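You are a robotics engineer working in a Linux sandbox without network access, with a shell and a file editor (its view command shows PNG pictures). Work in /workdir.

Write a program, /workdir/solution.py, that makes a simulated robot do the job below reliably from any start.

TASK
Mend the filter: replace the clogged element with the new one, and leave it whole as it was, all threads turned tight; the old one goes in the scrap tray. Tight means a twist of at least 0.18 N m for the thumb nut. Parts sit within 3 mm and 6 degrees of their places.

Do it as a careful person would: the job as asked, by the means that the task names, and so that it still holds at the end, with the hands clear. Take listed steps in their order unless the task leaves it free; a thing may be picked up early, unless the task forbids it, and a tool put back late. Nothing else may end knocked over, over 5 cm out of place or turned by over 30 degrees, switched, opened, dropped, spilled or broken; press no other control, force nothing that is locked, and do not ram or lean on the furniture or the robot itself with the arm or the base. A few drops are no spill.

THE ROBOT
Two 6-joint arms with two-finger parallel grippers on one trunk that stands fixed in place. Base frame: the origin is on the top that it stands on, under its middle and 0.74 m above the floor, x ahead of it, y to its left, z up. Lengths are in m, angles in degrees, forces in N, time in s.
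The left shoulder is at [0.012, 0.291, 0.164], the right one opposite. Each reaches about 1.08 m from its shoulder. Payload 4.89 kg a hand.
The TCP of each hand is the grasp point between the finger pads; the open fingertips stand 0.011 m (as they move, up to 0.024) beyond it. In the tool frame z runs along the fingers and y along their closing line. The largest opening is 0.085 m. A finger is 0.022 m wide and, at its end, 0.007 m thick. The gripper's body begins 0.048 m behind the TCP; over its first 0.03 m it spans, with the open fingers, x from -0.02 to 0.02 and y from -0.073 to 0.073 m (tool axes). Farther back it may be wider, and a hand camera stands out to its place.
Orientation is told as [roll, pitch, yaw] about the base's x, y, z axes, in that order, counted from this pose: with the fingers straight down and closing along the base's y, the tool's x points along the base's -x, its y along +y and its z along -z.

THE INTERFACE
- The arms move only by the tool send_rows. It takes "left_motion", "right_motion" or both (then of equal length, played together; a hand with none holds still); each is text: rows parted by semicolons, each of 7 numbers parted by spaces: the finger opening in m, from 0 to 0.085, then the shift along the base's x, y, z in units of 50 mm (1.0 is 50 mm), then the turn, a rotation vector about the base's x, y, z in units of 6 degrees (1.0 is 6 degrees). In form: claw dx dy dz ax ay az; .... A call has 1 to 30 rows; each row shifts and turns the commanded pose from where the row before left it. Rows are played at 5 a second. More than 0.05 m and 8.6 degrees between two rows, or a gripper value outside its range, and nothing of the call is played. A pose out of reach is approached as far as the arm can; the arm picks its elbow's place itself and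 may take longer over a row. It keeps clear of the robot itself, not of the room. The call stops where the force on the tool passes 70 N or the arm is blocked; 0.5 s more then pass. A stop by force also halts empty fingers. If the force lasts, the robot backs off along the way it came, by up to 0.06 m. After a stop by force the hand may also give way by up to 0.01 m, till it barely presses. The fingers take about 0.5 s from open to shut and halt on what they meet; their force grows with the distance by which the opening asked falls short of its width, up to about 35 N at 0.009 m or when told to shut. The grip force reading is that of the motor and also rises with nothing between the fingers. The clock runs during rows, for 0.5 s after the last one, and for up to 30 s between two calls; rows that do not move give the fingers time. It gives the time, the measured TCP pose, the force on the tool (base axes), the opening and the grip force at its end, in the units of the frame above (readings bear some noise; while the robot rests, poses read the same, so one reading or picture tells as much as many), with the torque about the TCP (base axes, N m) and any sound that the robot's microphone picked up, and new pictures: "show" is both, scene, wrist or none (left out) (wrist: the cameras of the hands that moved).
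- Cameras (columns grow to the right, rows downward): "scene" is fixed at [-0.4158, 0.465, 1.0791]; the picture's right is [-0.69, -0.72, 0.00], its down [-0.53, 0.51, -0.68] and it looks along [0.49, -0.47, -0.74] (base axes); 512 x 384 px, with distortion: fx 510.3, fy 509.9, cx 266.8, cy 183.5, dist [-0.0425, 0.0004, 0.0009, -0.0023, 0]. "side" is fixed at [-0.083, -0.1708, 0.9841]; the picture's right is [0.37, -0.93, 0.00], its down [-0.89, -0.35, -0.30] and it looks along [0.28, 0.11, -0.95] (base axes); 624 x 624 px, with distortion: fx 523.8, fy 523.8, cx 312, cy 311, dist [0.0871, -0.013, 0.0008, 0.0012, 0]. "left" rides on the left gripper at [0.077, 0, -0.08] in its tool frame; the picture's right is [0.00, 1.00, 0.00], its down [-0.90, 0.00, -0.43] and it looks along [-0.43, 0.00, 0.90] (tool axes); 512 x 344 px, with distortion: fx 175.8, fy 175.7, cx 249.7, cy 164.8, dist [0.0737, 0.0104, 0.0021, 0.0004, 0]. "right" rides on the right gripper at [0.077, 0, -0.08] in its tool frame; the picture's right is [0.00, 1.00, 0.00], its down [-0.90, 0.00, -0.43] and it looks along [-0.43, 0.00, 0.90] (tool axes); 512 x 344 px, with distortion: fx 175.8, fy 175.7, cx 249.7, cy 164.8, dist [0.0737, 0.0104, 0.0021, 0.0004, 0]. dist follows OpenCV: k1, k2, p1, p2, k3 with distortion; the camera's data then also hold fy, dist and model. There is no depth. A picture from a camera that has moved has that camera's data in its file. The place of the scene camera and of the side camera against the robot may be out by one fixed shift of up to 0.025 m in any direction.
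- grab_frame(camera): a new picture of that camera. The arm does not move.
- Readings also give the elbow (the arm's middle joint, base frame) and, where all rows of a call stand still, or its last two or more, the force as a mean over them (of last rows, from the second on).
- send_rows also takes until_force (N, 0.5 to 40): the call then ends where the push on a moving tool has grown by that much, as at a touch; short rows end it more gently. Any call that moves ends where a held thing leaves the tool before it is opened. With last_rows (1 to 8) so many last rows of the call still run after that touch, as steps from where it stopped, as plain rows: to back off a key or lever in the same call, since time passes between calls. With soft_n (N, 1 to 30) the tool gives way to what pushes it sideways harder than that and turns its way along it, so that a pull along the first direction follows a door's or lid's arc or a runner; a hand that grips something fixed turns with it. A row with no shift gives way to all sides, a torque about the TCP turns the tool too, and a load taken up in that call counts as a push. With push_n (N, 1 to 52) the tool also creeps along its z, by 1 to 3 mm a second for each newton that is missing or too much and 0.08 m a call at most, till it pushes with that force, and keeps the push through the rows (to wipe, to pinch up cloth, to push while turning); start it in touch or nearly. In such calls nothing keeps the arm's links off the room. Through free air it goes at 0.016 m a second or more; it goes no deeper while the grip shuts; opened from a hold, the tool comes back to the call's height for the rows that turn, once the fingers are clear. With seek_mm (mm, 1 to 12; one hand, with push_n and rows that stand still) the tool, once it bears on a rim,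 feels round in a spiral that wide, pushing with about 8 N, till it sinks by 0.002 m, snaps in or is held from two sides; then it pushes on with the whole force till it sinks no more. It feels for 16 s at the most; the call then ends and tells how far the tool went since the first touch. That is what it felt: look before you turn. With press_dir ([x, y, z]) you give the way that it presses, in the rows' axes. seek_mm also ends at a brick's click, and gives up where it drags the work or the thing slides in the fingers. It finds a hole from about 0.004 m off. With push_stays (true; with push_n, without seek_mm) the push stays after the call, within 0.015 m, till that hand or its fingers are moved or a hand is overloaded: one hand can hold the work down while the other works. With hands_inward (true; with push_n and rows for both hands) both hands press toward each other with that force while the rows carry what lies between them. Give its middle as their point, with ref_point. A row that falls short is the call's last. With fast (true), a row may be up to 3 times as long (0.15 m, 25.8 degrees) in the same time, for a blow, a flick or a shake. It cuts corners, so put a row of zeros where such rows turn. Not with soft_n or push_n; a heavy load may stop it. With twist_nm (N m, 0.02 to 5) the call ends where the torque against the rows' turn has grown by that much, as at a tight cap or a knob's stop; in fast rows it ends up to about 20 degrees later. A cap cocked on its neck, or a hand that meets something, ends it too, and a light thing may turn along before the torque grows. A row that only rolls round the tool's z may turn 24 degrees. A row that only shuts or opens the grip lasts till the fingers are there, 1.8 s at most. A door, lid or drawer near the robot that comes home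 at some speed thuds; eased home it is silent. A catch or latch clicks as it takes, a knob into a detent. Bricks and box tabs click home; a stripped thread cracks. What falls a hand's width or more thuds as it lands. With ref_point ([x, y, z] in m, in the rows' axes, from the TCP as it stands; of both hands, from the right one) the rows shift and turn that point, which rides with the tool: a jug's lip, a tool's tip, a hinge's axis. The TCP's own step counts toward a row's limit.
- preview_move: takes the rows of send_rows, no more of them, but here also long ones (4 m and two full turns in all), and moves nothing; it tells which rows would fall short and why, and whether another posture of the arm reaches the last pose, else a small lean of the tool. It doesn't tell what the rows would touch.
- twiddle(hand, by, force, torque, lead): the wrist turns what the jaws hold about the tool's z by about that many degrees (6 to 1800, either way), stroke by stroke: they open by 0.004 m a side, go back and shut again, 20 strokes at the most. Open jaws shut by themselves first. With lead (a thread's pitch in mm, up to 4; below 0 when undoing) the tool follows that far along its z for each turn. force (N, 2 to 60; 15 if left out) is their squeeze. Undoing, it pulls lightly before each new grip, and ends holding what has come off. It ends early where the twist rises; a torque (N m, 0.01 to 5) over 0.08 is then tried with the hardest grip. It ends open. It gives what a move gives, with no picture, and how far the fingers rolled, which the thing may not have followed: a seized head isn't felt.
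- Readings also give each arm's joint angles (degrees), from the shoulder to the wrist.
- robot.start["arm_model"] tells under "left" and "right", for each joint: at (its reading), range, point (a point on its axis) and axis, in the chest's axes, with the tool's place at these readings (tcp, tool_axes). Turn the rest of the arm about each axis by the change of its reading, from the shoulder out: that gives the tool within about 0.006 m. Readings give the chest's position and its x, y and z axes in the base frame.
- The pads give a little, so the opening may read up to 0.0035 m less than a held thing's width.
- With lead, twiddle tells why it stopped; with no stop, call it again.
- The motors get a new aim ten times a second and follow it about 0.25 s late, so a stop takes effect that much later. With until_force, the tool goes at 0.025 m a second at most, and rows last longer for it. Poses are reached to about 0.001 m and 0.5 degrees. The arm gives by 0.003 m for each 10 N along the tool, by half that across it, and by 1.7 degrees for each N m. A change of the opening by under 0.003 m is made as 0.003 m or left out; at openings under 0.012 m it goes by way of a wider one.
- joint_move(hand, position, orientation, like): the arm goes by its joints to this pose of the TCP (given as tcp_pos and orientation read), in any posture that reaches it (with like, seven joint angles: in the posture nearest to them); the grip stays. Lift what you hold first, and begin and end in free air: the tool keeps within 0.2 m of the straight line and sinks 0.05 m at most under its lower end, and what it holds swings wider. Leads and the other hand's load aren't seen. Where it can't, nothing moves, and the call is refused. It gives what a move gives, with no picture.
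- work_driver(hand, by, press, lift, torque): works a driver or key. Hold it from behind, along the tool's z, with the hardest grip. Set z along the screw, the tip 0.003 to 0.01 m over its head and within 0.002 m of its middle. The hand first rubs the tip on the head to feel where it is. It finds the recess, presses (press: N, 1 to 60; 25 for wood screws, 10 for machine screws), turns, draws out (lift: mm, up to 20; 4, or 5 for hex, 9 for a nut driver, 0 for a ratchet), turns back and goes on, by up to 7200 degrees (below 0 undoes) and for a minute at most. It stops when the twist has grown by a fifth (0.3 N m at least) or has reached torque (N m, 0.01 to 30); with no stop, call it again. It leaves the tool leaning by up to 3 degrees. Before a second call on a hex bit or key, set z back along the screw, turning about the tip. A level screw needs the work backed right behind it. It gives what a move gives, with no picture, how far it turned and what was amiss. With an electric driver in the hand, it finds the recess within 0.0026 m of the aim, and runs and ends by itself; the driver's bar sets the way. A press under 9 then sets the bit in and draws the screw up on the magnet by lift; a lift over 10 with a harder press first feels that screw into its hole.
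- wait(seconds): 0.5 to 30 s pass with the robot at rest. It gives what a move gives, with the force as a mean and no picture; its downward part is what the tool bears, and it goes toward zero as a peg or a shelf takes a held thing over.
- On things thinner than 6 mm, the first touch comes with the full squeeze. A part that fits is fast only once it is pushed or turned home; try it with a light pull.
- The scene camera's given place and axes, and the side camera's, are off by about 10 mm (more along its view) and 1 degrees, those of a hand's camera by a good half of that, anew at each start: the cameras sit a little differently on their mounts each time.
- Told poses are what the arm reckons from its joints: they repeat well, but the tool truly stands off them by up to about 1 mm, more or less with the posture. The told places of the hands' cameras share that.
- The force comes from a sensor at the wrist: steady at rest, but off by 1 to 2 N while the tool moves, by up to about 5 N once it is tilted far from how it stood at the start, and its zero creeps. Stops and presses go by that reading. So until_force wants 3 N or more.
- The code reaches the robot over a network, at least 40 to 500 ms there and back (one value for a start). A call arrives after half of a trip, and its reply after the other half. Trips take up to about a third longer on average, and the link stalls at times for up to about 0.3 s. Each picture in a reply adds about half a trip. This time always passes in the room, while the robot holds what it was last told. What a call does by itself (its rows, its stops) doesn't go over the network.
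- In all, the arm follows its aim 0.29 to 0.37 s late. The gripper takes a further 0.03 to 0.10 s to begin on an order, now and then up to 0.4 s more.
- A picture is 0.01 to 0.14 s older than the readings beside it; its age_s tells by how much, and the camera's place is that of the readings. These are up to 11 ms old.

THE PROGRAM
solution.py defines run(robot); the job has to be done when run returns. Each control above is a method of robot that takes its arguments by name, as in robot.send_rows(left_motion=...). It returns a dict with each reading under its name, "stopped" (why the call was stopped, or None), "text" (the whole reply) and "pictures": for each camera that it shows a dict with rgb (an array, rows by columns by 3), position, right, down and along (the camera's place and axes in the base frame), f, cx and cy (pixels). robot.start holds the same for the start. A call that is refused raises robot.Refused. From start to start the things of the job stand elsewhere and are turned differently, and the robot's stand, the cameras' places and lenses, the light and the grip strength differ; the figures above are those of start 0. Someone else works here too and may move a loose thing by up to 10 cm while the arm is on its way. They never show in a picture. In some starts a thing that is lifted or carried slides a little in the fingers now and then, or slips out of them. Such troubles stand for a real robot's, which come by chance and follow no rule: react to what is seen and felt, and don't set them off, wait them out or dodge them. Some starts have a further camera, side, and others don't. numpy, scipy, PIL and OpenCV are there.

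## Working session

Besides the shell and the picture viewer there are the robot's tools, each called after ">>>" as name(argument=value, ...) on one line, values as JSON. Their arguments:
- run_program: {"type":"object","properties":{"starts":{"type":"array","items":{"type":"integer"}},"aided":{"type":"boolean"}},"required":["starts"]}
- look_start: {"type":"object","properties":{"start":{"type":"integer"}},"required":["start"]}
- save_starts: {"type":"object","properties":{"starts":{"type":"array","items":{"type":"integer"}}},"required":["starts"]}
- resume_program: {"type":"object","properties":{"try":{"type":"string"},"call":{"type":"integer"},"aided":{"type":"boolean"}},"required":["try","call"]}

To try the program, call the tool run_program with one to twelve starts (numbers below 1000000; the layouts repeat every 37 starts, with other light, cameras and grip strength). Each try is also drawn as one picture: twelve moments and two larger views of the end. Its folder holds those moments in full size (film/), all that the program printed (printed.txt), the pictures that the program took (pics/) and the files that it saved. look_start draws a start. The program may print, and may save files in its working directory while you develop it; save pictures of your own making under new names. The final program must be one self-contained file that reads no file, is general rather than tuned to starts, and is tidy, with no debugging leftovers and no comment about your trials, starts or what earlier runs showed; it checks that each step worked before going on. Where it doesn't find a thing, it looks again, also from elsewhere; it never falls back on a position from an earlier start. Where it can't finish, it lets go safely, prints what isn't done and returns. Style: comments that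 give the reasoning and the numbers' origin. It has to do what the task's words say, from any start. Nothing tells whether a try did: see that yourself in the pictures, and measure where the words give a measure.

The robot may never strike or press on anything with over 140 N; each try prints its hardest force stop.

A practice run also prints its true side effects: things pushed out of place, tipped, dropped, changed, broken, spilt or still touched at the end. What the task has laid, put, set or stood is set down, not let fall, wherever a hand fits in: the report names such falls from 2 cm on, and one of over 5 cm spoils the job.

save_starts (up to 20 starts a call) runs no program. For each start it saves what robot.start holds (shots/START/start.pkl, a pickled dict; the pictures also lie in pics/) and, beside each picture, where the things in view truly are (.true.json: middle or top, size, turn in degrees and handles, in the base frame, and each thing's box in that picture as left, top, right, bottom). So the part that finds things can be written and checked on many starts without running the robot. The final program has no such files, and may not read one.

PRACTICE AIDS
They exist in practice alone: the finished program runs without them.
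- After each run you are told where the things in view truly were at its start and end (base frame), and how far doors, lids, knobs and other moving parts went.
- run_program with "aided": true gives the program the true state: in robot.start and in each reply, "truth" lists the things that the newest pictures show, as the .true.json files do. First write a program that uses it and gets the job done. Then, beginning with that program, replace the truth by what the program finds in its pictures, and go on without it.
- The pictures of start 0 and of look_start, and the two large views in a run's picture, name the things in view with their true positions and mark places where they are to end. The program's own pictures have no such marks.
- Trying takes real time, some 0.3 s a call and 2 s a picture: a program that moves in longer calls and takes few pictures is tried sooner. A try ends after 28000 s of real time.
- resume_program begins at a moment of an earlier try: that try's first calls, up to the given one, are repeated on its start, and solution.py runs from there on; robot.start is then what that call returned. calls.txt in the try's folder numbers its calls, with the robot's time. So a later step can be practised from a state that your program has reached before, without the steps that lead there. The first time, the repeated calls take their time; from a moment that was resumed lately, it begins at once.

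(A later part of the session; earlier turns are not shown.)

```bash
cd /workdir && cat solution.py | sed -n 1,420p
```

```text
"""Replace the clogged element of a filter, and put the filter together again.

From the top down, a thumb nut, a bowl, a spring seat and the element sit on one threaded stud.
The program

1. finds the filter, the new element, the scrap tray and the leaflet with the hands' cameras,
2. unscrews the nut, and stands nut, bowl and seat on bare bench,
3. stands the old element in the tray,
4. lowers new element, seat, bowl and nut over the stud, each until it is felt to be home,
5. screws the nut down until the wrist reads about twice the twist asked for.

Each step is checked by sight or by touch. A part that has been moved, or has slid or fallen, is
searched for and stood upright, and its step is taken up again.
"""

import contextlib
import itertools
from dataclasses import dataclass

import cv2
import numpy as np
from scipy import ndimage, optimize
from scipy.spatial.transform import Rotation

# ---------------------------------------------------------------------------------------------
# Sizes, as measured on this make of filter and on its bench. Where things stand is looked for.
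# Metres, degrees and newtons in the base frame; the bench top is z = 0.
# A pose is [x, y, z, roll, pitch, yaw] of the TCP; a positive pitch raises the hand's camera.
# A lie is [x, y, z] of a part's middle and then its axis, from its foot to its top.
# ---------------------------------------------------------------------------------------------


@dataclass(frozen=True)
class Part:
    """A round part that sits on the filter's stud."""
    name: str
    radius: float   # outer radius
    height: float
    home: float     # height of its top when it sits in its place on the filter
    width: float    # diameter where the fingers take it
    bite: float     # how far below its top the fingertips reach
    side: float = 90    # the tilt at which it lies on its side
    reversible: bool = False    # whether its two ends are alike


# The stack from the top down. The bites give the pads a hold without touching the part below.
NUT = Part('thumb nut', 0.015, 0.015, 0.1112, 0.030, 0.012)
BOWL = Part('bowl', 0.0265, 0.0645, 0.0965, 0.053, 0.024)
SEAT = Part('spring seat', 0.015, 0.012, 0.092, 0.019, 0.008, side=120)
OLD = Part('clogged element', 0.020, 0.048, 0.080, 0.040, 0.022, reversible=True)
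NEW = Part('new element', 0.020, 0.048, 0.080, 0.040, 0.022, reversible=True)
STACK = (NUT, BOWL, SEAT, OLD)
TIGHT = 0.18        # N m, as the task asks of the nut

# The leaflet stands against a wall, which is either ahead of the robot or close behind its elbows.
WALL_AHEAD, WALL_BEHIND = 0.47, -0.265      # their x, less 0.015 for a switch on the wall
BENCH_EDGE = -0.08  # x of the edge behind the robot
STUD_TOP = 0.108
HOUSING_RADIUS, HOUSING_TOP = 0.031, 0.036
PLATE = np.array([0.04, 0.06])          # half sizes of the filter's blue base plate
PLATE_TOP, BOLT_TOP, PIPE_TOP = 0.006, 0.012, 0.025
TRAY = np.array([0.065, 0.05])          # half sizes of the scrap tray, over its walls
TRAY_RIM, TRAY_FLOOR, TRAY_WALL = 0.026, 0.004, 0.006
# The leaflet is an A3 card leaning on a strut. Its frame lies at the middle of its lower edge.
CARD_HALF, CARD_LEAN, CARD_TOP, CARD_BACK = 0.21, 0.145, 0.265, 0.193

# The arm's lengths, from robot.start["arm_model"].
SHOULDER = np.array([0.06, 0.42, 0.164])
UPPER_ARM, FOREARM, WRIST_ASIDE, WRIST_AHEAD, WRIST_UP = 0.425, 0.392, 0.134, 0.1, 0.242
FOLDED = 0.16       # the elbow's stop keeps the wrist at least this far from the shoulder
ROLL_LIMIT = 170    # the last joint ends at 175 degrees
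PITCHES = -35, 50   # between these the camera and the wrist stay off the bench
UP = np.array([0.0, 0.0, 1.0])

AMPLE = 0.025       # a clearance beyond which more is not worth a detour
CARRY = 0.015       # the clearance at which a part is carried over the bench and past things
SCANT = 0.003       # the least clearance at which a move is still made
FINGER_ROOM = 0.018     # how much wider than a part the fingers open to come down round it
UPRIGHT = 0.985     # the cosine of 10 degrees, to which the cameras tell a part's axis
SKEW = 0.4          # the sine of the angle by which the pads can square a part up as they shut


def pose_at(xy, z, yaw, pitch=0.0):
    return np.array([xy[0], xy[1], z, 0.0, pitch, yaw])


def tool_axes(poses):
    """The tool's axes, as columns, at one pose or at many."""
    turn = Rotation.from_euler('xyz', np.asarray(poses)[..., 3:], degrees=True)
    return turn.as_matrix() * [-1, 1, -1]


def unit(vectors):
    return vectors / (np.linalg.norm(vectors, axis=-1, keepdims=True) + 1e-12)


def heading(degrees):
    return np.array([np.cos(np.radians(degrees)), np.sin(np.radians(degrees))])


def ring(radius, count=24):
    return radius * heading(np.arange(count) * 360 / count).T


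def circle(middle, axis, radius):
    return middle + ring(radius, 12) @ np.linalg.svd([axis])[2][1:]


def raised(xy, z):
    return np.concatenate([xy, np.broadcast_to(z, np.shape(xy)[:-1])[..., None]], -1)


def into(points, frame):
    """The xy of points in the frame (x, y, turn) of a thing that stands on the bench."""
    c, s = heading(frame[2])
    return (points[..., :2] - frame[:2]) @ np.array([[c, -s], [s, c]])


def out_of(points, frame):
    c, s = heading(frame[2])
    return np.asarray(points) @ np.array([[c, s], [-s, c]]) + frame[:2]


def tip_reach(opening):
    """How far the fingertips stand beyond the TCP: their linkage swings forward as it shuts."""
    return np.interp(opening, [0, 0.018, 0.03, 0.04, 0.053, 0.07, 0.085],
                     [0.0244, 0.0244, 0.0237, 0.0226, 0.0205, 0.0165, 0.011])


def tip_drop(opening, pitch):
    """How far below the TCP the lowest corner of a finger, 0.022 wide, is."""
    return heading(abs(pitch)) @ [tip_reach(opening), 0.011]


def lifted(pose, rise):
    return pose + [0, 0, rise, 0, 0, 0]


def grip_height(part, top):
    """The TCP's height for holding a part whose top lies at the given height."""
    return top - part.bite + tip_reach(part.width)


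def over_stud(part):
    """The TCP's height for carrying a part over the stud's tip."""
    return grip_height(part, STUD_TOP + CARRY + part.height)


def standing(part, xy, top=None):
    """The lie of an upright part: on the bench, unless the height of its top is given."""
    return np.r_[xy, (top or part.height) - part.height / 2, UP]


def top_of(part, lie):
    return lie[2] + part.height / 2


def rest_height(part, axes):
    """How high the middle of a part is above what it rests on, with its axis so tilted."""
    up = axes[..., 2]
    across = np.sqrt(np.maximum(1 - up ** 2, 0))
    rims = [(part.radius, 0), (part.width / 2, part.height)]
    return np.max([r * across + (part.height / 2 - level) * up for r, level in rims], 0)


@dataclass
class Load:
    """A part in the fingers."""
    part: Part
    width: float        # between the pads
    lie: np.ndarray     # in the tool's frame

    @classmethod
    def by_top(cls, part):
        depth = tip_reach(part.width) - part.bite + part.height / 2
        return cls(part, part.width, np.array([0, 0, depth, 0, 0, -1.0]))

    def way_up(self):
        """How to set it down as upright as the wrist allows: (pitch, the tilt left, next hold).

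        The next hold is the pitch and the change of yaw with which to take it again, or None.
        """
        x, y, z = self.lie[3:]
        if abs(y) > SKEW:   # held askew or by its ends, it can only be moved
            return 0, 100, (-20, -90 * np.sign(y))
        wanted = np.degrees(np.arctan2(x, -z))
        pitch = np.clip(5 * round(wanted / 5), *PITCHES)
        if abs(wanted - pitch) < 26:    # every part falls back on its foot from over 30 degrees
            return pitch, abs(wanted - pitch), None
        if abs(wanted - pitch) > 70:    # it would topple and tumble on, so it is laid on its side
            pitch = np.clip(5 * round((wanted - np.sign(wanted) * self.part.side) / 5), *PITCHES)
        return pitch, abs(wanted - pitch), (-20 if wanted > pitch else 35, 0)


def holds(part, lie, floor):
    """Ways to take a part however it lies, as (pose, load, cost). The fingers close level.

    The cost is mainly the tilt that would be left on setting the part down.
    """
    along = np.degrees(np.arctan2(lie[4], lie[3]))
    axes = [lie[3:], -lie[3:]] if part.reversible and abs(lie[5]) < 0.9 else [lie[3:]]
    turns, pitches, shifts = range(-450, 451, 15), (-35, -20, 0, 20, 35), (0, -0.007, 0.007)
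    for axis, turn, pitch, aside in itertools.product(axes, turns, pitches, shifts):
        pose = pose_at([0, 0], 0, along + turn, pitch)
        tool = tool_axes(pose)
        skew = min(abs(tool[:, 1] @ axis), 1)
        width = 2 * part.radius * np.sqrt(1 - skew ** 2) + part.height * skew
        if width + FINGER_ROOM > 0.085:
            continue
        point = lie[:3]
        if skew < SKEW:     # held near the end that is to go up, the hand stays off the bench
            point = point + axis * np.sign(axis[2] + 0.7) * max(part.height / 2 - 0.014, 0)
        # The point comes 8 mm in from the fingertips; the pads are wide enough to be set aside.
        pose[:3] = point + tool @ [aside, 0, 0.008 - tip_reach(width)]
        pose[2] = max(pose[2], floor + 0.002 + tip_drop(width, pitch))
        load = Load(part, width, np.r_[(lie[:3] - pose[:3]) @ tool, axis @ tool])
        _, tilt, next_hold = load.way_up()
        awkward = abs(pitch) / 10 + 1000 * abs(aside) + 100 * min(skew, 1 - skew)
        yield pose, load, max(tilt, 10) + 40 * bool(next_hold) + awkward


# ---------------------------------------------------------------------------------------------
# Keeping clear. The robot minds only its own links, so the arm is modelled as a set of balls
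# and everything round it by its distance function.
# ---------------------------------------------------------------------------------------------


def rod_distance(points, a, b):
    along = np.sum((points - a) * (b - a), -1) / np.sum((b - a) ** 2, -1)
    return np.linalg.norm(points - a - np.clip(along, 0, 1)[..., None] * (b - a), axis=-1)


def block_distance(*excess):
    """Distance from a block, given how far the points lie outside it along each of its axes."""
    excess = np.stack(excess)
    return np.linalg.norm(np.maximum(excess, 0), axis=0) + np.minimum(excess.max(0), 0)


def post_distance(points, xy, radius, top):
    return block_distance(np.linalg.norm(points[..., :2] - xy, axis=-1) - radius,
                          points[..., 2] - top)


def part_distance(points, part, lie):
    along = (points - lie[:3]) @ lie[3:]
    across = np.linalg.norm(points - lie[:3] - along[..., None] * lie[3:], axis=-1)
    return block_distance(across - part.radius, np.abs(along) - part.height / 2)


def box_distance(points, frame, half, top):
    flat = np.abs(into(points, frame)) - half
    return block_distance(flat[..., 0], flat[..., 1], points[..., 2] - top)


def card_distance(points, frame):
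    """Distance from the leaflet, taken as a solid wedge from its face back to its strut."""
    back, along = np.moveaxis(into(points, frame), -1, 0)
    section, ridge = np.stack([back, points[..., 2]], -1), np.array([CARD_LEAN, CARD_TOP])
    skin = np.minimum(rod_distance(section, np.zeros(2), ridge),
                      rod_distance(section, np.array([CARD_BACK, 0]), ridge))
    inside = points[..., 2] < np.interp(back, [0, CARD_LEAN, CARD_BACK], [0, CARD_TOP, 0])
    return block_distance(np.where(inside, -skin, skin), np.abs(along) - CARD_HALF)


def mast_distance(points):
    """Distance from the robot's own camera mast: its foot, its bracket and its leaning pole."""
    foot = post_distance(points, np.zeros(2), 0.053, 0.09)
    bracket = box_distance(points, np.array([-0.03, 0, 0]), [0.096, 0.021], 0.102) - 0.005
    pole = rod_distance(points, np.array([0.01, 0, 0.1]), np.array([-0.1, 0, 0.75])) - 0.022
    return np.minimum(np.minimum(foot, bracket), pole)


def arm_rods(side, poses):
    """The arm's links as rods (end, end, radius), and how well each pose lies within reach."""
    camera, _, fingers = np.moveaxis(tool_axes(poses), -1, 0)
    wrist = poses[:, :3] - WRIST_UP * fingers
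    shoulder = np.tile(SHOULDER * [1, side, 1], (len(poses), 1))
    dx, dy = (wrist - shoulder)[:, :2].T
    swing = np.arctan2(dy, dx) + side * np.arcsin(np.minimum(WRIST_ASIDE / np.hypot(dx, dy), 1))
    ahead = np.c_[np.cos(swing), np.sin(swing), 0 * swing]
    inward = side * np.cross(ahead, UP)
    link = unit(side * np.cross(inward, fingers))
    cuff = wrist - WRIST_AHEAD * link - WRIST_ASIDE * inward
    far, high = np.sum((cuff - shoulder) * ahead, 1), (cuff - shoulder)[:, 2]
    span = np.hypot(far, high)
    bend = (UPPER_ARM ** 2 + span ** 2 - FOREARM ** 2) / (2 * UPPER_ARM * span)
    lean = np.arctan2(far, high) - np.arccos(np.clip(bend, -1, 1))
    elbow = shoulder + UPPER_ARM * (np.sin(lean)[:, None] * ahead + np.cos(lean)[:, None] * UP)
    rods = [(shoulder - 0.16 * UP, shoulder + 0.02 * UP, 0.065),
            (shoulder + 0.04 * inward, shoulder + 0.155 * inward, 0.06),
            (shoulder + 0.138 * inward, elbow + 0.138 * inward, 0.052),
            (elbow + 0.02 * inward, elbow + 0.15 * inward, 0.058),
            (elbow, cuff, 0.043),
            (cuff - 0.013 * inward, cuff + WRIST_ASIDE * inward, 0.042),
            (cuff + WRIST_ASIDE * inward, wrist + 0.01 * link, 0.042),
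            (wrist - 0.02 * fingers, wrist + 0.15 * fingers, 0.044)]
    roll = np.arctan2(np.sum(np.cross(link, camera) * fingers, 1), -np.sum(link * camera, 1))
    roll = np.degrees(roll)
    roll += 360 * np.round((poses[:, 5] - np.degrees(swing) - roll) / 360)
    return rods, (span > FOLDED) & (span < UPPER_ARM + FOREARM - 0.02) & (np.abs(roll) < ROLL_LIMIT)


def finger_balls(opening):
    """Rows [x, y, z, radius] in the tool's frame: for the two fingers, and for their links."""
    tip, half = tip_reach(opening), opening / 2
    finger = [[x, half + r - 0.001, tip - back, r] for x in (-0.007, 0, 0.007)
              for back, r in ((0.004, 0.005), (0.013, 0.005), (0.022, 0.006), (0.032, 0.007))]
    links = [[0, half + 0.011, tip - 0.045, 0.014], [0, half + 0.02, tip - 0.055, 0.015],
             [0, 0.6 * half + 0.031, -0.058, 0.02], [0, 0.3 * half + 0.04, -0.08, 0.022]]
    return [balls + [[x, -y, z, r] for x, y, z, r in balls] for balls in (finger, links)]


def hand_balls(opening, load):
    """The balls of the whole hand, and how many of them, counted from the first, work low down."""
    low, links = finger_balls(opening)
    if load:
        part, middle, axis = load.part, load.lie[:3], load.lie[3:]
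        levels = np.linspace(-1, 1, 5) * (part.height / 2 - 0.004)
        low += [[*point, 0.004] for level in levels
                for point in circle(middle + level * axis, axis, part.radius - 0.004)]
    camera = [[0.082, 0, -0.09, 0.032], [0.05, 0, -0.125, 0.025]]
    return np.array(low + links + camera), len(low)


def arm_balls(poses, balls, rods):
    """The middles, pose by pose, and the radii of a hand's balls and of balls along some rods."""
    hand = poses[:, None, :3] + np.einsum('nij,bj->nbi', tool_axes(poses), balls[:, :3])
    links = [np.linspace(a, b, 9, axis=1) for a, b, _ in rods]
    radii = np.r_[balls[:, 3], np.repeat([radius for _, _, radius in rods], 9)]
    return np.concatenate([hand] + links, 1), radii


def own_clearance(side, poses, rods, other):
    """The room before the robot stops a hand: 3 cm short of either arm, as if it were wide open."""
    balls = hand_balls(0.085, None)[0]
    balls[-2:, 3] -= 0.015      # it lets the camera come nearer
    points, radii = arm_balls(poses, balls, rods[5:])
    gaps = [rod_distance(points, a[:, None], b[:, None]) - radius
            for a, b, radius in rods[:3] + arm_rods(-side, other[None])[0]]
    gaps.append(np.linalg.norm(points - other[:3] - 0.05 * UP, axis=-1) - 0.09)     # the other hand
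    return (np.min(gaps, 0) - radii).min(1) - 0.03


class Bench:
    """What stands on the bench, as far as it is known."""

    def __init__(self):
        self.card = self.tray = self.plate = None   # frames (x, y, turn)
        self.lies = {}                              # of the parts that are not in a hand

    @property
    def stud(self):
        return self.plate[:2]

    def on_stud(self, lie):
        return np.linalg.norm(lie[:2] - self.stud) < 0.008 and lie[5] > 0.9

    def in_tray(self, points, inset=0.0):
        return (np.abs(into(points, self.tray)) < TRAY - TRAY_WALL - inset).all(-1)

    def floor(self, part, xy):
        """The height of what this part would rest on at these places."""
        off = np.linalg.norm(xy - self.stud, axis=-1)
        tops = [TRAY_FLOOR * self.in_tray(xy), HOUSING_TOP * (off < HOUSING_RADIUS),
                PLATE_TOP * (np.abs(into(xy, self.plate)) < PLATE).all(-1)]
        tops += [other.home * (off < other.radius) for other, lie in self.lies.items()
                 if self.on_stud(lie)]
        return np.where(off < 0.005, part.home - part.height, np.max(tops, 0))

    def distance(self, points, ignore=()):
        """From the nearest thing; `ignore` may name parts, 'tray' and 'filter' (with its parts)."""
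        x = points[..., 0]
        gaps = [mast_distance(points), WALL_AHEAD - x if self.card[0] > 0 else x - WALL_BEHIND,
                card_distance(points, self.card) - 0.004]   # its place is less sure
        if 'tray' not in ignore:
            hollow = box_distance(points, self.tray, TRAY - TRAY_WALL, 1)
            gaps.append(np.maximum(box_distance(points, self.tray, TRAY, TRAY_RIM), -hollow))
        if 'filter' not in ignore:
            gaps += [box_distance(points, self.plate, PLATE + 0.002, BOLT_TOP),
                     box_distance(points, self.plate, [0.01, PLATE[1] + 0.002], PIPE_TOP),
                     post_distance(points, self.stud, HOUSING_RADIUS, HOUSING_TOP),
                     post_distance(points, self.stud, 0.004, STUD_TOP)]
        gaps += [part_distance(points, part, lie) for part, lie in self.lies.items()
                 if part not in ignore and not ('filter' in ignore and self.on_stud(lie))]
        return np.min(gaps, 0)

    def clearance(self, side, poses, opening, other, load=None, ignore=()):
        """The room round one arm at each pose, the other arm being at the pose `other`.

        With 'bench' in `ignore` the fingers and their load may go down to the bench.
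        """
        poses = np.atleast_2d(poses)
        rods, within = arm_rods(side, poses)
        balls, low = hand_balls(opening, load)
        points, radii = arm_balls(poses, balls, rods[1:])
        gaps = self.distance(points, ignore)
        first = low if 'bench' in ignore else 0
        gaps[:, first:] = np.minimum(gaps[:, first:], points[:, first:, 2])
        room = np.minimum((gaps - radii).min(1), own_clearance(side, poses, rods, other))
        return np.where(within, room, -1.0)


def between(*poses, step=0.012, turn=8):
    """Poses close together along the straight legs through the given ones."""
    legs = [np.array(poses[:1])]
    for a, b in zip(poses, poses[1:]):
        count = max(np.linalg.norm(b[:3] - a[:3]) / step, np.abs(b[3:] - a[3:]).max() / turn)
        legs.append(np.linspace(a, b, int(count) + 2)[1:])
    return np.concatenate(legs)


def bends(path):
    """The poses of a path at which it does not just go straight on."""
    path = np.array(path)
    path = path[np.r_[True, np.abs(np.diff(path, axis=0)).max(1) > 1e-6]]
    steps = np.diff(path, axis=0)
    turning = np.abs(np.diff(steps, axis=0)).max(1) > 1e-6
    return [path[0], *path[1:-1][turning], path[-1]]
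```

```bash
cd /workdir && cat src/d_job.py | sed -n 1,400p
```

```text
# ---------------------------------------------------------------------------------------------
# Both arms at the bench: getting about, and knowing where things are
# ---------------------------------------------------------------------------------------------

LOOK_OVER = 0.05    # from this far above a hold the fingers are clear and do not hide the part
PEEP = 0.056        # the opening at which the camera sees any part between the fingers
OVERLOOKS = 0, 0.14, -0.14      # the y from which to look over the bench, and round the mast
YAWS = np.arange(-60, 251, 10)  # those of the right hand; the left hand's are their mirror image


class Worker:
    """Works with one arm at a time: the bench is too narrow for two."""

    def __init__(self, robot):
        self.hands = [Hand(robot, 'left'), Hand(robot, 'right')]
        self.bench = Bench()
        self.hand = None        # the arm at work; the other one is swung aside
        self.views = []         # those of the untouched bench
        self.first_looks = {}   # by (hand, y): the pose and the view of overlook()
        self.bare = None        # the cells of the grid that are fit to stand a part on

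    def other(self, hand):
        return self.hands[hand is self.hands[0]]

    def room(self, hand, poses, opening, load=None, ignore=()):
        """Clearance at the poses, with the other arm out of the way."""
        other = self.other(hand)
        aside = other.pose if self.hand is hand else self.way_aside(other)[-1]
        return self.bench.clearance(hand.side, poses, opening, aside, load, ignore)

    def room_down(self, hand, poses, load, ignore=()):
        """Clearance for coming straight down to each pose, to take or leave this load there."""
        columns = np.concatenate([lifted(poses, up) for up in np.linspace(0, LOOK_OVER, 4)])
        ignore = [load.part, 'bench', *ignore]
        room = self.room(hand, columns, load.width + FINGER_ROOM, ignore=ignore)
        return room.reshape(4, -1).min(0)

    def best_pose(self, hand, load, xy, ignore=()):
        """The pose with most room in which this load rests at xy, and that room."""
        pitch, _, next_hold = load.way_up()
        poses = np.array([pose_at(xy, 0, -hand.side * yaw, pitch) for yaw in YAWS])
        axes = tool_axes(poses)
        poses[:, :3] -= axes @ load.lie[:3]
        poses[:, 2] += rest_height(load.part, axes @ load.lie[3:])
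        poses[:, 2] = np.maximum(poses[:, 2], tip_drop(load.width, pitch))
        poses[:, 2] += self.bench.floor(load.part, xy)
        room = self.room_down(hand, poses, load, ignore)
        if next_hold:   # there has to be room to take it again, too
            again = pose_at(xy, load.part.radius + 0.012, next_hold[1], next_hold[0])
            again = again + poses * [0, 0, 0, 0, 0, 1]
            room = np.minimum(room, self.room_down(hand, again, load))
        # Near 140 degrees the camera points away from both the mast and the leaflet.
        best = np.argmax(np.minimum(room, AMPLE) - 5e-5 * np.abs(YAWS - 140))
        return poses[best], room[best]

    @staticmethod
    def lookout(hand, yaw=90):
        """High over the bench, clear of the mast and, with its elbow, of a wall behind."""
        return pose_at([0.22, hand.side * 0.14], 0.36, -hand.side * yaw)

    def way_aside(self, hand):
        """Poses that swing an arm outward about its foot, as far as the leaflet lets it.

        Its shoulder then no longer hangs over the bench. The hand stays close in while it passes
        the wall, and then stretches out so that the elbow does not lean back over the work.
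        """
        foot = SHOULDER[:2] * [1, hand.side]
        bearings = np.arange(-54, 91, 12)
        radii = np.interp(bearings, [-54, -30, 20, 70], [0.32, 0.3, 0.3, 0.45])
        heights = np.interp(bearings, [-54, 0], [0.4, 0.5])
        way = np.array([pose_at(foot + r * heading(hand.side * a), z, hand.side * (a - 36))
                        for a, r, z in zip(bearings, radii, heights)])
        room = self.bench.clearance(hand.side, way, 0.085, self.lookout(self.other(hand)))
        # The shoulder's flat cap stands out of its rounded model by up to 0.02.
        return way[:max(1, np.cumprod(room > AMPLE).sum())]

    def use(self, hand):
        """Let this arm work, with the other one swung aside."""
        if self.hand is hand:
            return
        idle = self.other(hand)
        if self.hand:
            self.travel(self.lookout(idle))
        idle.go(*self.way_aside(idle))
        if self.hand:
            hand.go(*self.way_aside(hand)[::-1], self.lookout(hand))
        self.hand = hand

    def travel(self, goal):
        """Go to a pose by the shortest way that has room."""
        hand = self.hand
        start = hand.at()
        ends = self.room(hand, [start, goal], hand.opening, hand.load)
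        margin = CARRY if hand.load else AMPLE

        def spare(poses):
            """The room beyond what is wanted; near its ends a way has no more than they have."""
            room = self.room(hand, poses, hand.opening, hand.load)
            wanted = [room_there + 0.1 * np.linalg.norm(poses[:, :2] - end[:2], axis=1)
                      for room_there, end in zip(ends, (start, goal))]
            return room - np.clip(np.minimum(*wanted), SCANT, margin) + 0.002

        def way(corners, low):
            """A way past these corners: as low as there is room for, or else level and high."""
            levels = (min if low else max)(start[2], goal[2]) + 0.3 * np.linspace(0, 1, 13) ** 2
            levels = np.unique(np.r_[levels, max(start[2], goal[2])])
            track = between(*np.array(corners) * [1, 1, 0, 1, 1, 1])
            table = np.repeat(track[:, None], len(levels), 1)
            table[..., 2] = levels
            spares = np.minimum(spare(table.reshape(-1, 6)), 0).reshape(len(track), -1)
            heights = levels[np.argmax(spares - 0.001 * levels, 1)]
            heights[[0, -1]] = np.maximum(heights[[0, -1]], [start[2], goal[2]])
            track[:, 2] = ndimage.maximum_filter1d(heights, 3) if low else heights.max()
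            return [start, *track, goal]

        yaws = [(start[5] + goal[5]) / 2, -hand.side * 140, -hand.side * 190]
        vias = [pose_at([x, y], 0, yaw) for x in (0.11, 0.16, 0.21)
                for y in np.arange(-0.2, 0.21, 0.1) for yaw in yaws]
        vias.sort(key=lambda via: sum(np.hypot(*(via - end)[:2]) for end in (start, goal)))
        routes = [[]] + [[via] for via in vias]
        if start[4] or goal[4]:     # a leaning hand gets past things best by standing up first
            first, last = (pose_at(end, 0, end[5]) for end in (start, goal))
            routes = [each for via in routes for each in ([first, *via, last], via)]
        # An empty hand stays up if it can. A load is kept low, so that it has not far to fall.
        styles = [True] if hand.load else [False, True]
        best, best_cost = None, np.inf
        for tried, (route, low) in enumerate(itertools.product(routes, styles)):
            path = np.array(way([start, *route, goal], low))
            climb = path[:, 2].max() - max(start[2], goal[2])
            # Each mm of missing room is as bad as a climb of 0.1 m; each detour adds a little.
            cost = climb + 100 * max(0, -0.001 - spare(between(*path)).min()) + 0.005 * tried
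            cost += 0.3 * (low and not hand.load)
            if cost < best_cost:
                best, best_cost = path, cost
            if best_cost < (0.02 if hand.load else 0.08) + 0.025 * tried:
                break
        least = self.room(hand, between(*best), hand.opening, hand.load).min()
        if least < min(SCANT, ends.min() - 0.001):
            self.shun(goal)
            raise Mishap(f'the {hand.name} arm has no clear way to {goal[:3].round(3)}')
        dbg('  travel', mm(ends), mm(best_cost), mm(least), [mm(p[:3]) for p in bends(best)])
        hand.go(*bends(best)[1:], step=0.02 if hand.load else 0.04, still=1)

    def shun(self, place):
        """Stand no more parts round this place."""
        self.bare &= np.linalg.norm(GRID - place[:2], axis=-1) > 0.04

    # ----- finding things -----

    def survey(self):
        """Find the leaflet, the filter, the tray and the new element from high up."""
        # The arm that is nearer to the middle makes way first; each begins by backing off the wall.
        for hand in sorted(self.hands, key=lambda hand: hand.side * hand.pose[1]):
            up = hand.at(hand.aim[:2] - [0.03, 0], max(0.36, hand.aim[2]))
            hand.go(up, self.lookout(hand, 170), still=1)
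            self.views.append(hand.look())
            hand.go(self.lookout(hand), turn=20, still=1)
        self.views += [hand.look() for hand in self.hands]
        missing = self.recognise()
        for yaw in (130, 50):
            if missing:
                for hand in self.hands:
                    hand.go(self.lookout(hand, yaw), still=1)
                    self.views.append(hand.look())
                    hand.go(self.lookout(hand))
                missing = self.recognise()
        if missing:
            raise Unfinished(f'cannot see the {" or the ".join(missing)}')
        self.bare = bare_bench(self.views)

    def recognise(self):
        """Enter what the views show on the bench; returns the names of what they do not show."""
        bench = self.bench
        bench.card, card = find_card(self.views)
        bench.plate, plate = find_filter(self.views, bench.card)
        bench.tray, tray = find_tray(self.views, bench.card)
        place, element = find_element(self.views, bench.card)
        bench.lies[NEW] = standing(NEW, place[:2])
        self.place_filter(bench.stud)
        # Each least fit lies between that of the thing, half hidden, and that of a look-alike.
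        fits = {'leaflet': card > 0.18, 'filter': plate > 0.19, 'scrap tray': tray > 0.25,
                NEW.name: element > 0.2}
        say('survey', bench.card.round(3), bench.plate.round(3), bench.tray.round(3), place.round(3), np.round([card, plate, tray, element], 2))
        return [name for name, seen in fits.items() if not seen]

    def place_filter(self, xy):
        self.bench.plate[:2] = xy
        self.bench.lies.update({part: standing(part, xy, part.home) for part in STACK})

    def look_poses(self, hand, xy, z):
        """Poses at height z over a place, facing different ways, or as little off as can be."""
        inward = unit(self.bench.stud + [0.03, 0] - xy)
        for rise, slant in itertools.product(np.arange(0, 0.2, 0.01), (0, 0.7)):
            poses = np.array([pose_at(xy + slant * rise * inward, z + rise, -hand.side * yaw)
                              for yaw in range(70, 231, 10)])
            clear = self.room(hand, poses, PEEP) > 0.01
            if clear.sum() > 4:
                return poses[clear]
        return poses[:0]

    def look_round(self, xy, z, count):
        """Pictures of a place from several sides."""
        hand, views = self.hand, []
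        poses = self.look_poses(hand, xy, z)[::-1 if abs(hand.aim[5]) > 150 else 1]
        if len(poses):
            hand.set_grip(PEEP)
            for pose in poses[np.linspace(0, len(poses) - 1, count).astype(int)]:
                self.travel(pose)
                views.append(hand.look())
        return views

    def calibrate_camera(self):
        """Fit the camera's seat, and with it the places of filter and leaflet; returns success."""
        bench, sightings = self.bench, []
        for rise, count in ((0.1, 2), (0.04, 3)):
            for view in self.look_round(bench.stud, NUT.home + rise, count):
                found, fit = find_rims(view, FILTER_RIMS, NUT.home, bench.stud, 0.025)
                dbg('  sight', mm(found), round(fit, 2))
                if fit > 0.35:
                    sightings.append((view, found))
        if len(sightings) < 3:
            return False
        self.place_filter(calibrate(sightings, bench.stud))
        say('calibrated', self.hand.name, mm(bench.stud), mm(self.hand.camera.mount[:3]))
        views = [view for view in self.views if view.camera is self.hand.camera]
        views += [view for view, _ in sightings]
        bench.card = find_card(views)[0]
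        bench.plate[2] = find_filter(views, bench.card)[0][2]
        return True

    def overlook(self, y=0.0):
        """A picture of the whole bench from high up, compared with the first one from there."""
        hand = self.hand
        pose, first = self.first_looks.get((hand, y), (None, None))
        if pose is None:
            poses = np.array([pose_at([x, y], z, -hand.side * yaw) for z in (0.28, 0.32, 0.36)
                              for x in (0.16, 0.19, 0.22) for yaw in (180, 165, 150)])
            pose = poses[np.minimum(self.room(hand, poses, 0.085), AMPLE).argmax()]
        self.travel(pose)
        view = hand.look()
        view.compare(first or view)
        self.first_looks[hand, y] = pose, first or view
        return view

    def follow_tray(self, view):
        """Take note if the tray has been moved; returns whether it has."""
        bench = self.bench
        tray, fit = find_tray([view], bench.card)
        nearby = np.linalg.norm(GRID - bench.tray[:2], axis=-1) < 0.008
        moved = fit > max(0.4, find_tray([view], bench.card, nearby)[1] + 0.15)
        say('tray', moved, mm(tray[:2] - bench.tray[:2]), round(fit, 2))
        if moved:
            bench.tray = tray
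        return moved

    def review(self):
        """Take note of loose things that someone has moved, so as to keep clear of them."""
        view, bench = self.overlook(), self.bench
        self.follow_tray(view)
        for part, lie in bench.lies.items():
            likeness = Likeness(view, part, view.beside(bench.card))
            if bench.on_stud(lie) or best_lie([likeness], lie[None], bench)[1] > SURE[part]:
                continue
            found, fit = find_part(view, part, bench)
            say('review', part.name, mm(lie[:2]), found is not None and mm(found[:2]), round(fit, 2))
            # A part that is merely hidden fits nowhere; a moved one stands within 0.1 on the bench.
            if (fit > SURE[part] and np.linalg.norm(found[:2] - lie[:2]) < 0.12
                    and abs(found[5]) > 0.9 and not bench.floor(part, found[:2])):
                lie[:2] = found[:2]

    def sight(self, part):
        """Hover over a part that stands on the bench and find its exact place."""
        hand, lie = self.hand, self.bench.lies[part]
        for _ in range(3):
            pose, _ = self.best_pose(hand, Load.by_top(part), lie[:2])
            self.travel(pose_at(lie, top_of(part, lie) + LOOK_OVER, pose[5]))
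            found, fit = find_rims(hand.look(), RIMS[part], top_of(part, lie), lie[:2], 0.025)
            say('sight', part.name, mm(found), mm(found - lie[:2]), round(fit, 2))
            if fit < 0.4:       # a part that is there gives 0.6 and more
                break
            shift, lie[:2] = np.linalg.norm(found - lie[:2]), found
            if shift < 0.006:
                return
        raise Mishap(f'the {part.name} does not stand where it should')

    def examine(self, part, xy):
        """Look closely for a part round a place; returns how it seems to lie, and that fit."""
        z = self.bench.floor(part, xy) + max(part.height, 2 * part.radius) + 0.04
        # The arm that can come nearer looks; a change of arms has to gain 5 cm.
        lowest = {hand: self.look_poses(hand, xy, z)[:, 2].min(initial=1) for hand in self.hands}
        self.use(min(lowest, key=lambda hand: lowest[hand] + 0.05 * (hand is not self.hand)))
        views = self.look_round(xy, z, 3)
        if not views:
            return None, 0
        lie, fit = find_near(views, part, xy, self.bench)
        say('examine', part.name, mm(xy), mm(lie[:3]), lie[3:].round(2), round(fit, 2))
        dev_examine(self, part, xy, views)
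        upright = standing(part, lie[:2], self.bench.floor(part, lie[:2]) + part.height)
        if lie[5] > UPRIGHT and lie[2] < upright[2] + 0.004 and not self.bench.on_stud(lie):
            lie = upright
        return lie, fit

    def find(self, part, xy):
        """Look for a part: first where it was last, then all over, from several places."""
        self.bench.lies.pop(part, None)
        places, (best, best_fit) = [xy], self.examine(part, xy)
        for y in OVERLOOKS * 3:
            if best_fit > SURE[part]:
                break
            view = self.overlook(y)
            lie, fit = find_part(view, part, self.bench, places)
            say('search', part.name, self.hand.name, y, lie is not None and mm(lie[:3]), round(fit, 2))
            dev_examine(self, part, xy, [view], 'over')
            if fit > 0.3:
                places.append(lie[:2])
                lie, fit = self.examine(part, lie[:2])
                if fit > best_fit:
                    best, best_fit = lie, fit
        # Half hidden, it may fit no better than its look-alikes; then the fingers have to tell.
        if best_fit < 0.7 * SURE[part]:
            raise Unfinished(f'the {part.name} is nowhere to be seen')
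        self.bench.lies[part] = best

    def choose(self, room_of, first=None):
        """The first choice or the arm at work if it has room, else whichever has more, or None."""
        first = first or self.hand
        if room_of(first) > 0.01:
            return first
        hand = max(self.hands, key=room_of)
        return hand if room_of(hand) > SCANT else None


# ---------------------------------------------------------------------------------------------
# The job
# ---------------------------------------------------------------------------------------------

THREAD = 0.001      # the stud's pitch
TURNS = 12          # the most that the nut is turned, which is twice the length of thread in it
STRADDLE = 0.012    # the opening at which the fingers pass the stud and touch any part's top
HOME = 0.002        # a part counts as home this near; whatever it can catch on holds it 4 mm up


class Job(Worker):
    def __init__(self, robot):
        super().__init__(robot)
        self.main = None    # the arm that takes the filter apart and puts it together
        self.whole = None   # what feel_top() told of the nut at first

    # ----- choosing places -----

    def stud_pose(self, hand, part):
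        return self.best_pose(hand, Load.by_top(part), self.bench.stud, ['filter'])

    def free_spot(self, hand, load):
        """The pose that stands this load on the bare place nearest to the filter, or None."""
        bench = self.bench
        cells = GRID[::3, ::3][self.bare[::3, ::3]]
        cells = cells[(cells[:, 0] > 0) & (np.abs(cells[:, 1]) < 0.3) & ~bench.in_tray(cells)]
        cells = cells[bench.distance(raised(cells, 0.01), [load.part]) > load.part.radius + 0.025]
        for part, lie in bench.lies.items():    # leave room for the fingers round the others
            if part is not load.part and not bench.on_stud(lie):
                cells = cells[np.linalg.norm(cells - lie[:2], axis=1) > 0.08]
        cells = cells[np.argsort(np.linalg.norm(cells - bench.stud, axis=1))]
        best, best_room = None, 0.008
        for xy in cells[:150]:
            pose, room = self.best_pose(hand, load, xy)
            if room > best_room:
                best, best_room = pose, room
            if room > 0.02:
                break
        return best

    def tray_pose(self, hand):
        """The best pose for standing the old element in the tray, 12 mm off its walls; the room."""
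        slack = TRAY - TRAY_WALL - OLD.radius - 0.012
        spots = out_of(np.r_[[[0, 0]], outline(slack, 2)], self.bench.tray)
        ways = [self.best_pose(hand, Load.by_top(OLD), xy, ['tray']) for xy in spots]
        return max(ways, key=lambda way: min(way[1], 0.015))

    def take_pose(self, hand, part):
        lie = self.bench.lies[part]
        if self.bench.on_stud(lie):
            return self.stud_pose(hand, part)
        return self.best_pose(hand, Load.by_top(part), lie[:2])

    def choose_main(self):
        """The arm that can lay the three parts aside and leaves the least to the other."""
        def merit(hand):
            lies, laid = dict(self.bench.lies), 0
            rooms = [self.tray_pose(hand)[1], self.take_pose(hand, NEW)[1]]
            for part in (NUT, BOWL, SEAT):
                pose = self.free_spot(hand, Load.by_top(part))
                if pose is not None:
                    self.bench.lies[part] = standing(part, pose[:2])
                    laid += 1
            self.bench.lies = lies
            say('merit', hand.name, laid, mm(rooms))
            return laid, sum(room > 0.01 for room in rooms), min(rooms)
```

```bash
cd /workdir && cat src/d_job.py | sed -n 400,772p
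```

```text
            return laid, sum(room > 0.01 for room in rooms), min(rooms)
        return max(self.hands, key=merit)

    # ----- taking -----

    def grasp(self, pose, load):
        """Come down round a part, from just above it, and shut the fingers on it."""
        hand, part = self.hand, load.part
        clear = min(part.bite + 0.006, hand.aim[2] - pose[2]) if not pose[4] else 0.03
        hand.go(lifted(pose, clear))
        if hand.lower(pose, force=6):
            raise Mishap(f'the fingers met something on the way down to the {part.name}')
        # The pads may square it up, and may catch the seat by its flange or by its narrower top.
        least = part.width if abs(load.lie[4]) < SKEW else min(part.width, part.height)
        hand.set_grip(least - 0.008)
        if not least - 0.004 < hand.opening < load.width + 0.003:
            hand.set_grip(max(load.width, hand.opening) + FINGER_ROOM)
            raise Mishap(f'the fingers did not find the {part.name}')
        hand.load = Load(part, hand.opening, load.lie)
        del self.bench.lies[part]

    def lift(self):
        """Lift the load clear of the bench or of the stud."""
        hand, part, stud = self.hand, self.hand.load.part, self.bench.stud
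        goal = lifted(hand.at(), CARRY)
        if np.linalg.norm(goal[:2] - stud) < 0.008 and not goal[4]:
            goal = hand.at(stud, max(hand.aim[2], over_stud(part)))
        if hand.move(goal, step=0.005, until_force=15, still=1):    # no part weighs near 15 N
            self.release()
            raise Mishap(f'the {part.name} does not come up')

    def plan_right(self, part):
        """Ways to take a part and stand it up, the best first, as (hand, hold, load, place)."""
        lie = self.bench.lies[part]
        ways, places = [], {}
        for pose, load, cost in holds(part, lie, lie[2] - rest_height(part, lie[3:])):
            for hand in self.hands:
                if YAWS[0] <= -hand.side * pose[5] <= YAWS[-1]:
                    room = self.room_down(hand, pose[None], load)[0]
                    if room > 0:    # the fingers come down by touch; each mm is worth 3 degrees
                        extra = 5 * (hand is not self.hand) - 3000 * min(room, 0.012)
                        ways.append((cost + extra, hand, pose, load))
        for _, hand, pose, load in sorted(ways, key=lambda way: way[0]):
            kind = hand, *load.way_up()[::2]
            if places.get(kind, True) is not None:  # where one such load has no place, none has
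                places[kind] = self.free_spot(hand, load)
            if places[kind] is not None:
                yield hand, pose, load, places[kind]

    def set_right(self, part):
        """Take a part that lies over, or in a tight place, aslant and stand it in the open.

        The wrist turns it by a right angle at most; one that is upside down needs this twice.
        """
        for hand, pose, load, place in itertools.islice(self.plan_right(part), 10):
            self.use(hand)
            say('set right', part.name, hand.name, mm(pose[:3]), pose[3:].round(), load.width, np.round(load.way_up()[:2]), mm(place[:3]), place[3:].round())
            if hand.reaches(pose) and hand.reaches(place):
                hand.set_grip(load.width + FINGER_ROOM)
                self.travel(lifted(pose, LOOK_OVER))
                self.grasp(pose, load)
                self.lift()
                self.travel(lifted(place, CARRY))
                self.set_down(place)
                return self.find(part, self.bench.lies[part][:2])
        raise Mishap(f'neither arm can get at the {part.name}')

    def fetch(self, part, room_at_goal):
        """Take a part by its top, from wherever it is, with an arm that has room for it."""
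        first = self.hand if part in (OLD, NEW) else self.main
        for _ in range(8):
            if self.bench.lies[part][5] > UPRIGHT:
                rooms = {hand: self.take_pose(hand, part)[1] for hand in self.hands}
                hand = (self.choose(lambda hand: min(rooms[hand], room_at_goal(hand)), first)
                        or self.choose(rooms.get))
                if hand:
                    break
            self.set_right(part)
        else:
            raise Unfinished(f'the {part.name} cannot be stood upright')
        self.use(hand)
        hand.set_grip(part.width + FINGER_ROOM)
        lie = self.bench.lies[part]
        if part is NUT and self.bench.on_stud(lie):
            self.unscrew(top_of(NUT, lie))
        else:
            if not self.bench.on_stud(lie):
                self.sight(part)
            pose, _ = self.take_pose(hand, part)
            pose[2] = grip_height(part, top_of(part, lie))
            if self.bench.on_stud(lie):
                self.travel(lifted(pose, LOOK_OVER))
            else:
                pose[5] = hand.aim[5]
            self.grasp(pose, Load.by_top(part))
        self.lift()
        dev_event(self, 'lifted', part)

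    # ----- putting -----

    def release(self):
        """Let go of the load, which is then taken to stand there, and go straight up."""
        hand, load = self.hand, self.hand.load
        xy = (hand.pose[:3] + tool_axes(hand.pose) @ load.lie[:3])[:2]
        top = self.bench.floor(load.part, xy) + load.part.height
        self.bench.lies[load.part], hand.load = standing(load.part, xy, top), None
        hand.set_grip(max(load.width, load.part.width) + FINGER_ROOM)
        hand.go(lifted(hand.at(), LOOK_OVER), step=0.015, still=1)

    def set_down(self, pose):
        """Lower the load to this pose, and let go only once it is felt to stand."""
        hand, part = self.hand, self.hand.load.part
        dev_event(self, 'above', part)
        touched = hand.lower(lifted(pose, -0.008))
        say('stand', part.name, touched, mm(hand.pose[2] - pose[2]))
        # It may have slid in the fingers, but not by more than they had of it.
        if not touched or hand.pose[2] - pose[2] > part.bite + 0.002:
            self.shun(pose)
            raise Mishap(f'the {part.name} was not felt to stand')
        self.release()

    def lay_aside(self):
        pose = self.free_spot(self.hand, self.hand.load)
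        if pose is None:
            raise Unfinished(f'there is no free place for the {self.hand.load.part.name}')
        self.travel(lifted(pose, CARRY))
        self.set_down(pose)

    def put_on_stud(self, top):
        """Lower the load over the stud until its top is down at this height."""
        hand, part, stud = self.hand, self.hand.load.part, self.bench.stud
        pose, room = self.stud_pose(hand, part)
        if room < SCANT:
            raise Mishap(f'the {hand.name} arm has no room at the filter')
        self.travel(pose_at(stud, over_stud(part), pose[5]))
        dev_event(self, 'over stud', part)
        z = grip_height(part, top)
        hand.lower(hand.at(stud, z - 0.005))
        say('on stud', part.name, mm(hand.pose[2] - z), mm(hand.pose[:2] - stud))
        if hand.pose[2] > z + HOME:     # it bears on the stud's tip or on a rim
            hand.move(still=5, free=False, push_n=6, seek_mm=4)
            say('sought', part.name, mm(hand.pose[2] - z), mm(hand.pose[:2] - stud))
        if hand.pose[2] > z + HOME:     # it is on the stud, but caught on a step
            hand.move(*[hand.at(stud + off) for off in ring(0.0015, 8)] * 2, hand.at(stud),
                      free=False, push_n=4)
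            say('wiggled', part.name, mm(hand.pose[2] - z), mm(hand.pose[:2] - stud))
        if hand.pose[2] > z + HOME:
            raise Mishap(f'the {part.name} does not go home')

    def feel_top(self, part):
        """Touch the stack beside the stud; returns how far above this part's home its top is."""
        hand, stud = self.hand, self.bench.stud
        home = part.home + tip_reach(STRADDLE)
        above = STUD_TOP + part.height + tip_reach(STRADDLE)
        hand.set_grip(STRADDLE)
        self.travel(pose_at(stud, above, np.mean(self.stroke_ends())))
        touched = hand.lower(hand.at(stud, home - 0.004))
        height = hand.pose[2] - home if touched else -np.inf
        hand.go(hand.at(z=above))
        say('top', part.name, mm(height))
        return height

    # ----- the nut -----

    def stroke_ends(self):
        """The yaws between which the fingers can turn the nut: (lower, higher)."""
        yaws = np.sort(-self.hand.side * np.arange(50, 231, 5))
        poses = [pose_at(self.bench.stud, grip_height(NUT, NUT.home), yaw) for yaw in yaws]
        room = self.room(self.hand, poses, NUT.width + 0.01, ignore=['filter'])
        runs, _ = ndimage.label(room > min(0.012, 0.4 * room.max()))
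        sizes = np.bincount(runs, minlength=2)[1:]
        if sizes.max() < 4:
            raise Unfinished('there is no room to turn the nut')
        yaws = yaws[runs == 1 + sizes.argmax()]
        middle = (yaws[0] + yaws[-1]) / 2
        return max(yaws[0], middle - 72), min(yaws[-1], middle + 72)    # six rows of 24 degrees

    def regrip(self, z, yaw):
        """Let go of the nut, swing back to this yaw and take it again; returns the twist's zero."""
        hand = self.hand
        load, hand.load = hand.load, None
        hand.set_grip(NUT.width + 0.01)
        hand.go(pose_at(self.bench.stud, z, yaw), turn=24)
        hand.load, zero = load, hand.twist
        hand.set_grip(NUT.width - 0.012)    # from 0.009 short the fingers give their full force
        return zero

    def stroke(self, z, yaw, **options):
        """Turn the held nut to this yaw. The nut draws the hand toward the stud's true axis."""
        hand, start = self.hand, self.hand.pose[:2]
        why = hand.move(pose_at(self.bench.stud, z, yaw), turn=24, free=False, **options)
        self.bench.plate[:2] += 0.3 * ((start + hand.pose[:2]) / 2 - self.bench.stud)
        return why

    def nut_is_free(self):
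        """Pull by 3.5 mm, which is some 10 N if the thread holds, and see if the hand rises."""
        hand = self.hand
        z, before = hand.aim[2], hand.pose[2]
        hand.move(hand.at(z=z + 0.0035), still=1, free=False)
        if hand.pose[2] - before > 0.0018 and hand.force[2] > -3:
            return True
        hand.move(hand.at(z=z), free=False)
        return False

    def unscrew(self, top):
        """Take the nut, whose top is at this height, and turn it until it is off its thread."""
        low, high = self.stroke_ends()
        home, z = grip_height(NUT, NUT.home), grip_height(NUT, top)
        self.hand.set_grip(NUT.width + 0.01)
        self.travel(pose_at(self.bench.stud, z + 0.022, low))
        self.grasp(pose_at(self.bench.stud, z, low), Load.by_top(NUT))
        for _ in range(int(TURNS * 360 / (high - low))):
            z = min(z + (high - low) / 360 * THREAD, home + 0.011)
            self.stroke(z, high)
            # The stud reaches some 6 mm up into the nut.
            if z > home + 0.005 and self.nut_is_free():
                say('free after', round((z - home) / THREAD, 2), mm(self.bench.stud))
                return
            self.regrip(z, low)
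        raise Unfinished('the nut does not come off')

    def tighten(self, z, low, high):
        """Turn on in small steps; returns whether the nut then holds 1.5 times the twist asked.

        The pads ride over the nut's corners, which makes single readings jump by 0.1 N m and
        more. So several readings have to agree, and the turn goes on to twice the twist asked.
        """
        hand, twists = self.hand, []
        zero = self.regrip(z, high)
        for yaw in np.arange(high - 3, max(low, high - 75), -3):
            hand.move(hand.at(yaw=yaw), free=False)
            twists.append(hand.twist - zero)
            if np.sum(np.array(twists) > 2 * TIGHT) > 3:
                break
        say('tighten', 3 * len(twists), round(sorted(twists)[-3], 2), *np.round(twists, 2))
        return np.sum(np.array(twists) > 1.5 * TIGHT) > 2

    def screw_down(self):
        """Run the nut down from the start of its thread, pressing lightly, and tighten it."""
        hand, (low, high) = self.hand, self.stroke_ends()
        home, z = grip_height(NUT, NUT.home), self.hand.pose[2]
        for _ in range(int(TURNS * 360 / (high - low))):
            z = max(home, z - (hand.aim[5] - low) / 360 * THREAD)
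            # It runs freely at 0.03 N m, so 0.12 more means that it has met the bowl.
            if self.stroke(z - 0.0005, low, twist_nm=0.12) and self.tighten(z, low, high):
                return
            self.regrip(z, high)
        raise Mishap('the nut does not get tight')

    # ----- the steps -----

    def take_off(self, part):
        self.fetch(part, lambda hand: AMPLE)
        self.lay_aside()
        self.sight(part)

    def is_scrapped(self):
        """Whether the old element is down inside the tray."""
        lie = self.bench.lies[OLD]
        return self.bench.in_tray(lie, 0.01) and lie[2] < TRAY_FLOOR + OLD.height / 2 + 0.005

    def scrap(self, part):
        if self.is_scrapped():
            return
        self.fetch(part, lambda hand: self.tray_pose(hand)[1])
        for _ in range(3):
            pose, room = self.tray_pose(self.hand)
            if room < SCANT:
                raise Mishap(f'the {self.hand.name} arm has no room at the tray')
            self.travel(lifted(pose, TRAY_RIM - TRAY_FLOOR + CARRY))
            if not self.follow_tray(self.hand.look()):
                break
        self.set_down(pose)
        self.sight(part)
        self.follow_tray(self.hand.look())
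        if not self.is_scrapped():
            raise Mishap(f'the {part.name} is not in the tray')

    def fit(self, part):
        self.fetch(part, lambda hand: self.stud_pose(hand, part)[1])
        if part is NUT:
            self.put_on_stud(NUT.home + 0.007)      # where its thread starts
            self.screw_down()
        else:
            self.put_on_stud(part.home)
        self.release()
        # If anything in the stack were missing or askew, the nut would stand at another height.
        if part is NUT and abs(self.feel_top(NUT) - self.whole) > HOME:
            raise Mishap('the nut does not sit as it did')

    def recover(self, part):
        """Get the hand empty and clear, and find out where the part is."""
        hand = self.hand
        if hand.load:   # a fresh hold mends a part that has slid or tilted in the fingers
            self.lift()
            self.lay_aside()
        else:
            above = lifted(hand.at(), LOOK_OVER)
            clear = self.room(hand, above, hand.opening, ignore=[part, 'filter', 'tray']) > 0
            hand.go(above if clear else hand.at(), step=0.015, still=5)
        xy, stud = self.bench.lies.pop(part, hand.pose)[:2], self.bench.stud
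        # What has slid down the stud is hard to see against the part below, but easy to feel.
        if np.linalg.norm(xy - stud) < 0.008 and abs(self.feel_top(part) - self.whole) < HOME:
            self.bench.lies[part] = standing(part, stud, part.home)
        else:
            self.find(part, xy)

    def persist(self, step, part):
        """Do a step, and take it up again from wherever a mishap leaves its part."""
        trouble = None
        for _ in range(10):
            try:
                if trouble:
                    self.recover(part)
                self.review()
                return step(part)
            except Mishap as mishap:
                trouble = mishap
                print(f'Trying again: {mishap}.')
                say('MISHAP', mishap)
        raise Unfinished(trouble)

    def prepare(self):
        """Find everything, and measure the filter while it is still whole."""
        self.survey()
        self.main = self.choose_main()
        # Either arm may have to search for a part later on, and needs pictures to compare with.
        for hand in (self.other(self.main), self.main):
            self.use(hand)
            calibrated = self.calibrate_camera() or self.calibrate_camera()
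            for y in OVERLOOKS:
                self.overlook(y)
        if not calibrated:
            raise Unfinished('the top of the filter cannot be made out')
        self.whole = self.feel_top(NUT)
        if abs(self.whole) > 2 * HOME:
            raise Unfinished('the nut is not felt on the filter')

    def leave(self):
        """Put down whatever is held, and take the hand up and away."""
        hand = self.hand
        if hand and hand.load:
            with contextlib.suppress(Unfinished):
                self.lift()
                self.lay_aside()
        if hand and hand.load:
            with contextlib.suppress(Unfinished):
                hand.lower(hand.at(z=0.01))
                self.release()
        if hand:
            hand.move(lifted(hand.at(), 0.02), still=1)
            self.travel(self.lookout(hand))


def run(robot):
    job = Job(robot)
    steps = [('take off', job.take_off, part) for part in (NUT, BOWL, SEAT)]
    steps += [('scrap', job.scrap, OLD)]
    steps += [('fit', job.fit, part) for part in (NEW, SEAT, BOWL, NUT)]
    steps += [('check on', job.scrap, OLD)]     # which does nothing if it is still in the tray
    try:
        job.prepare()
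        while steps:
            job.persist(*steps[0][1:])
            del steps[0]
        print('Done: the filter is whole, its nut is tight and the old element is in the tray.')
    except (Unfinished, robot.Refused) as why:
        left = ', '.join(f'{verb} the {part.name}' for verb, _, part in steps)
        print(f'Stopped: {why}. Not done: {left}.')
    finally:
        with contextlib.suppress(Unfinished, robot.Refused):
            job.leave()
        dev_save()
```

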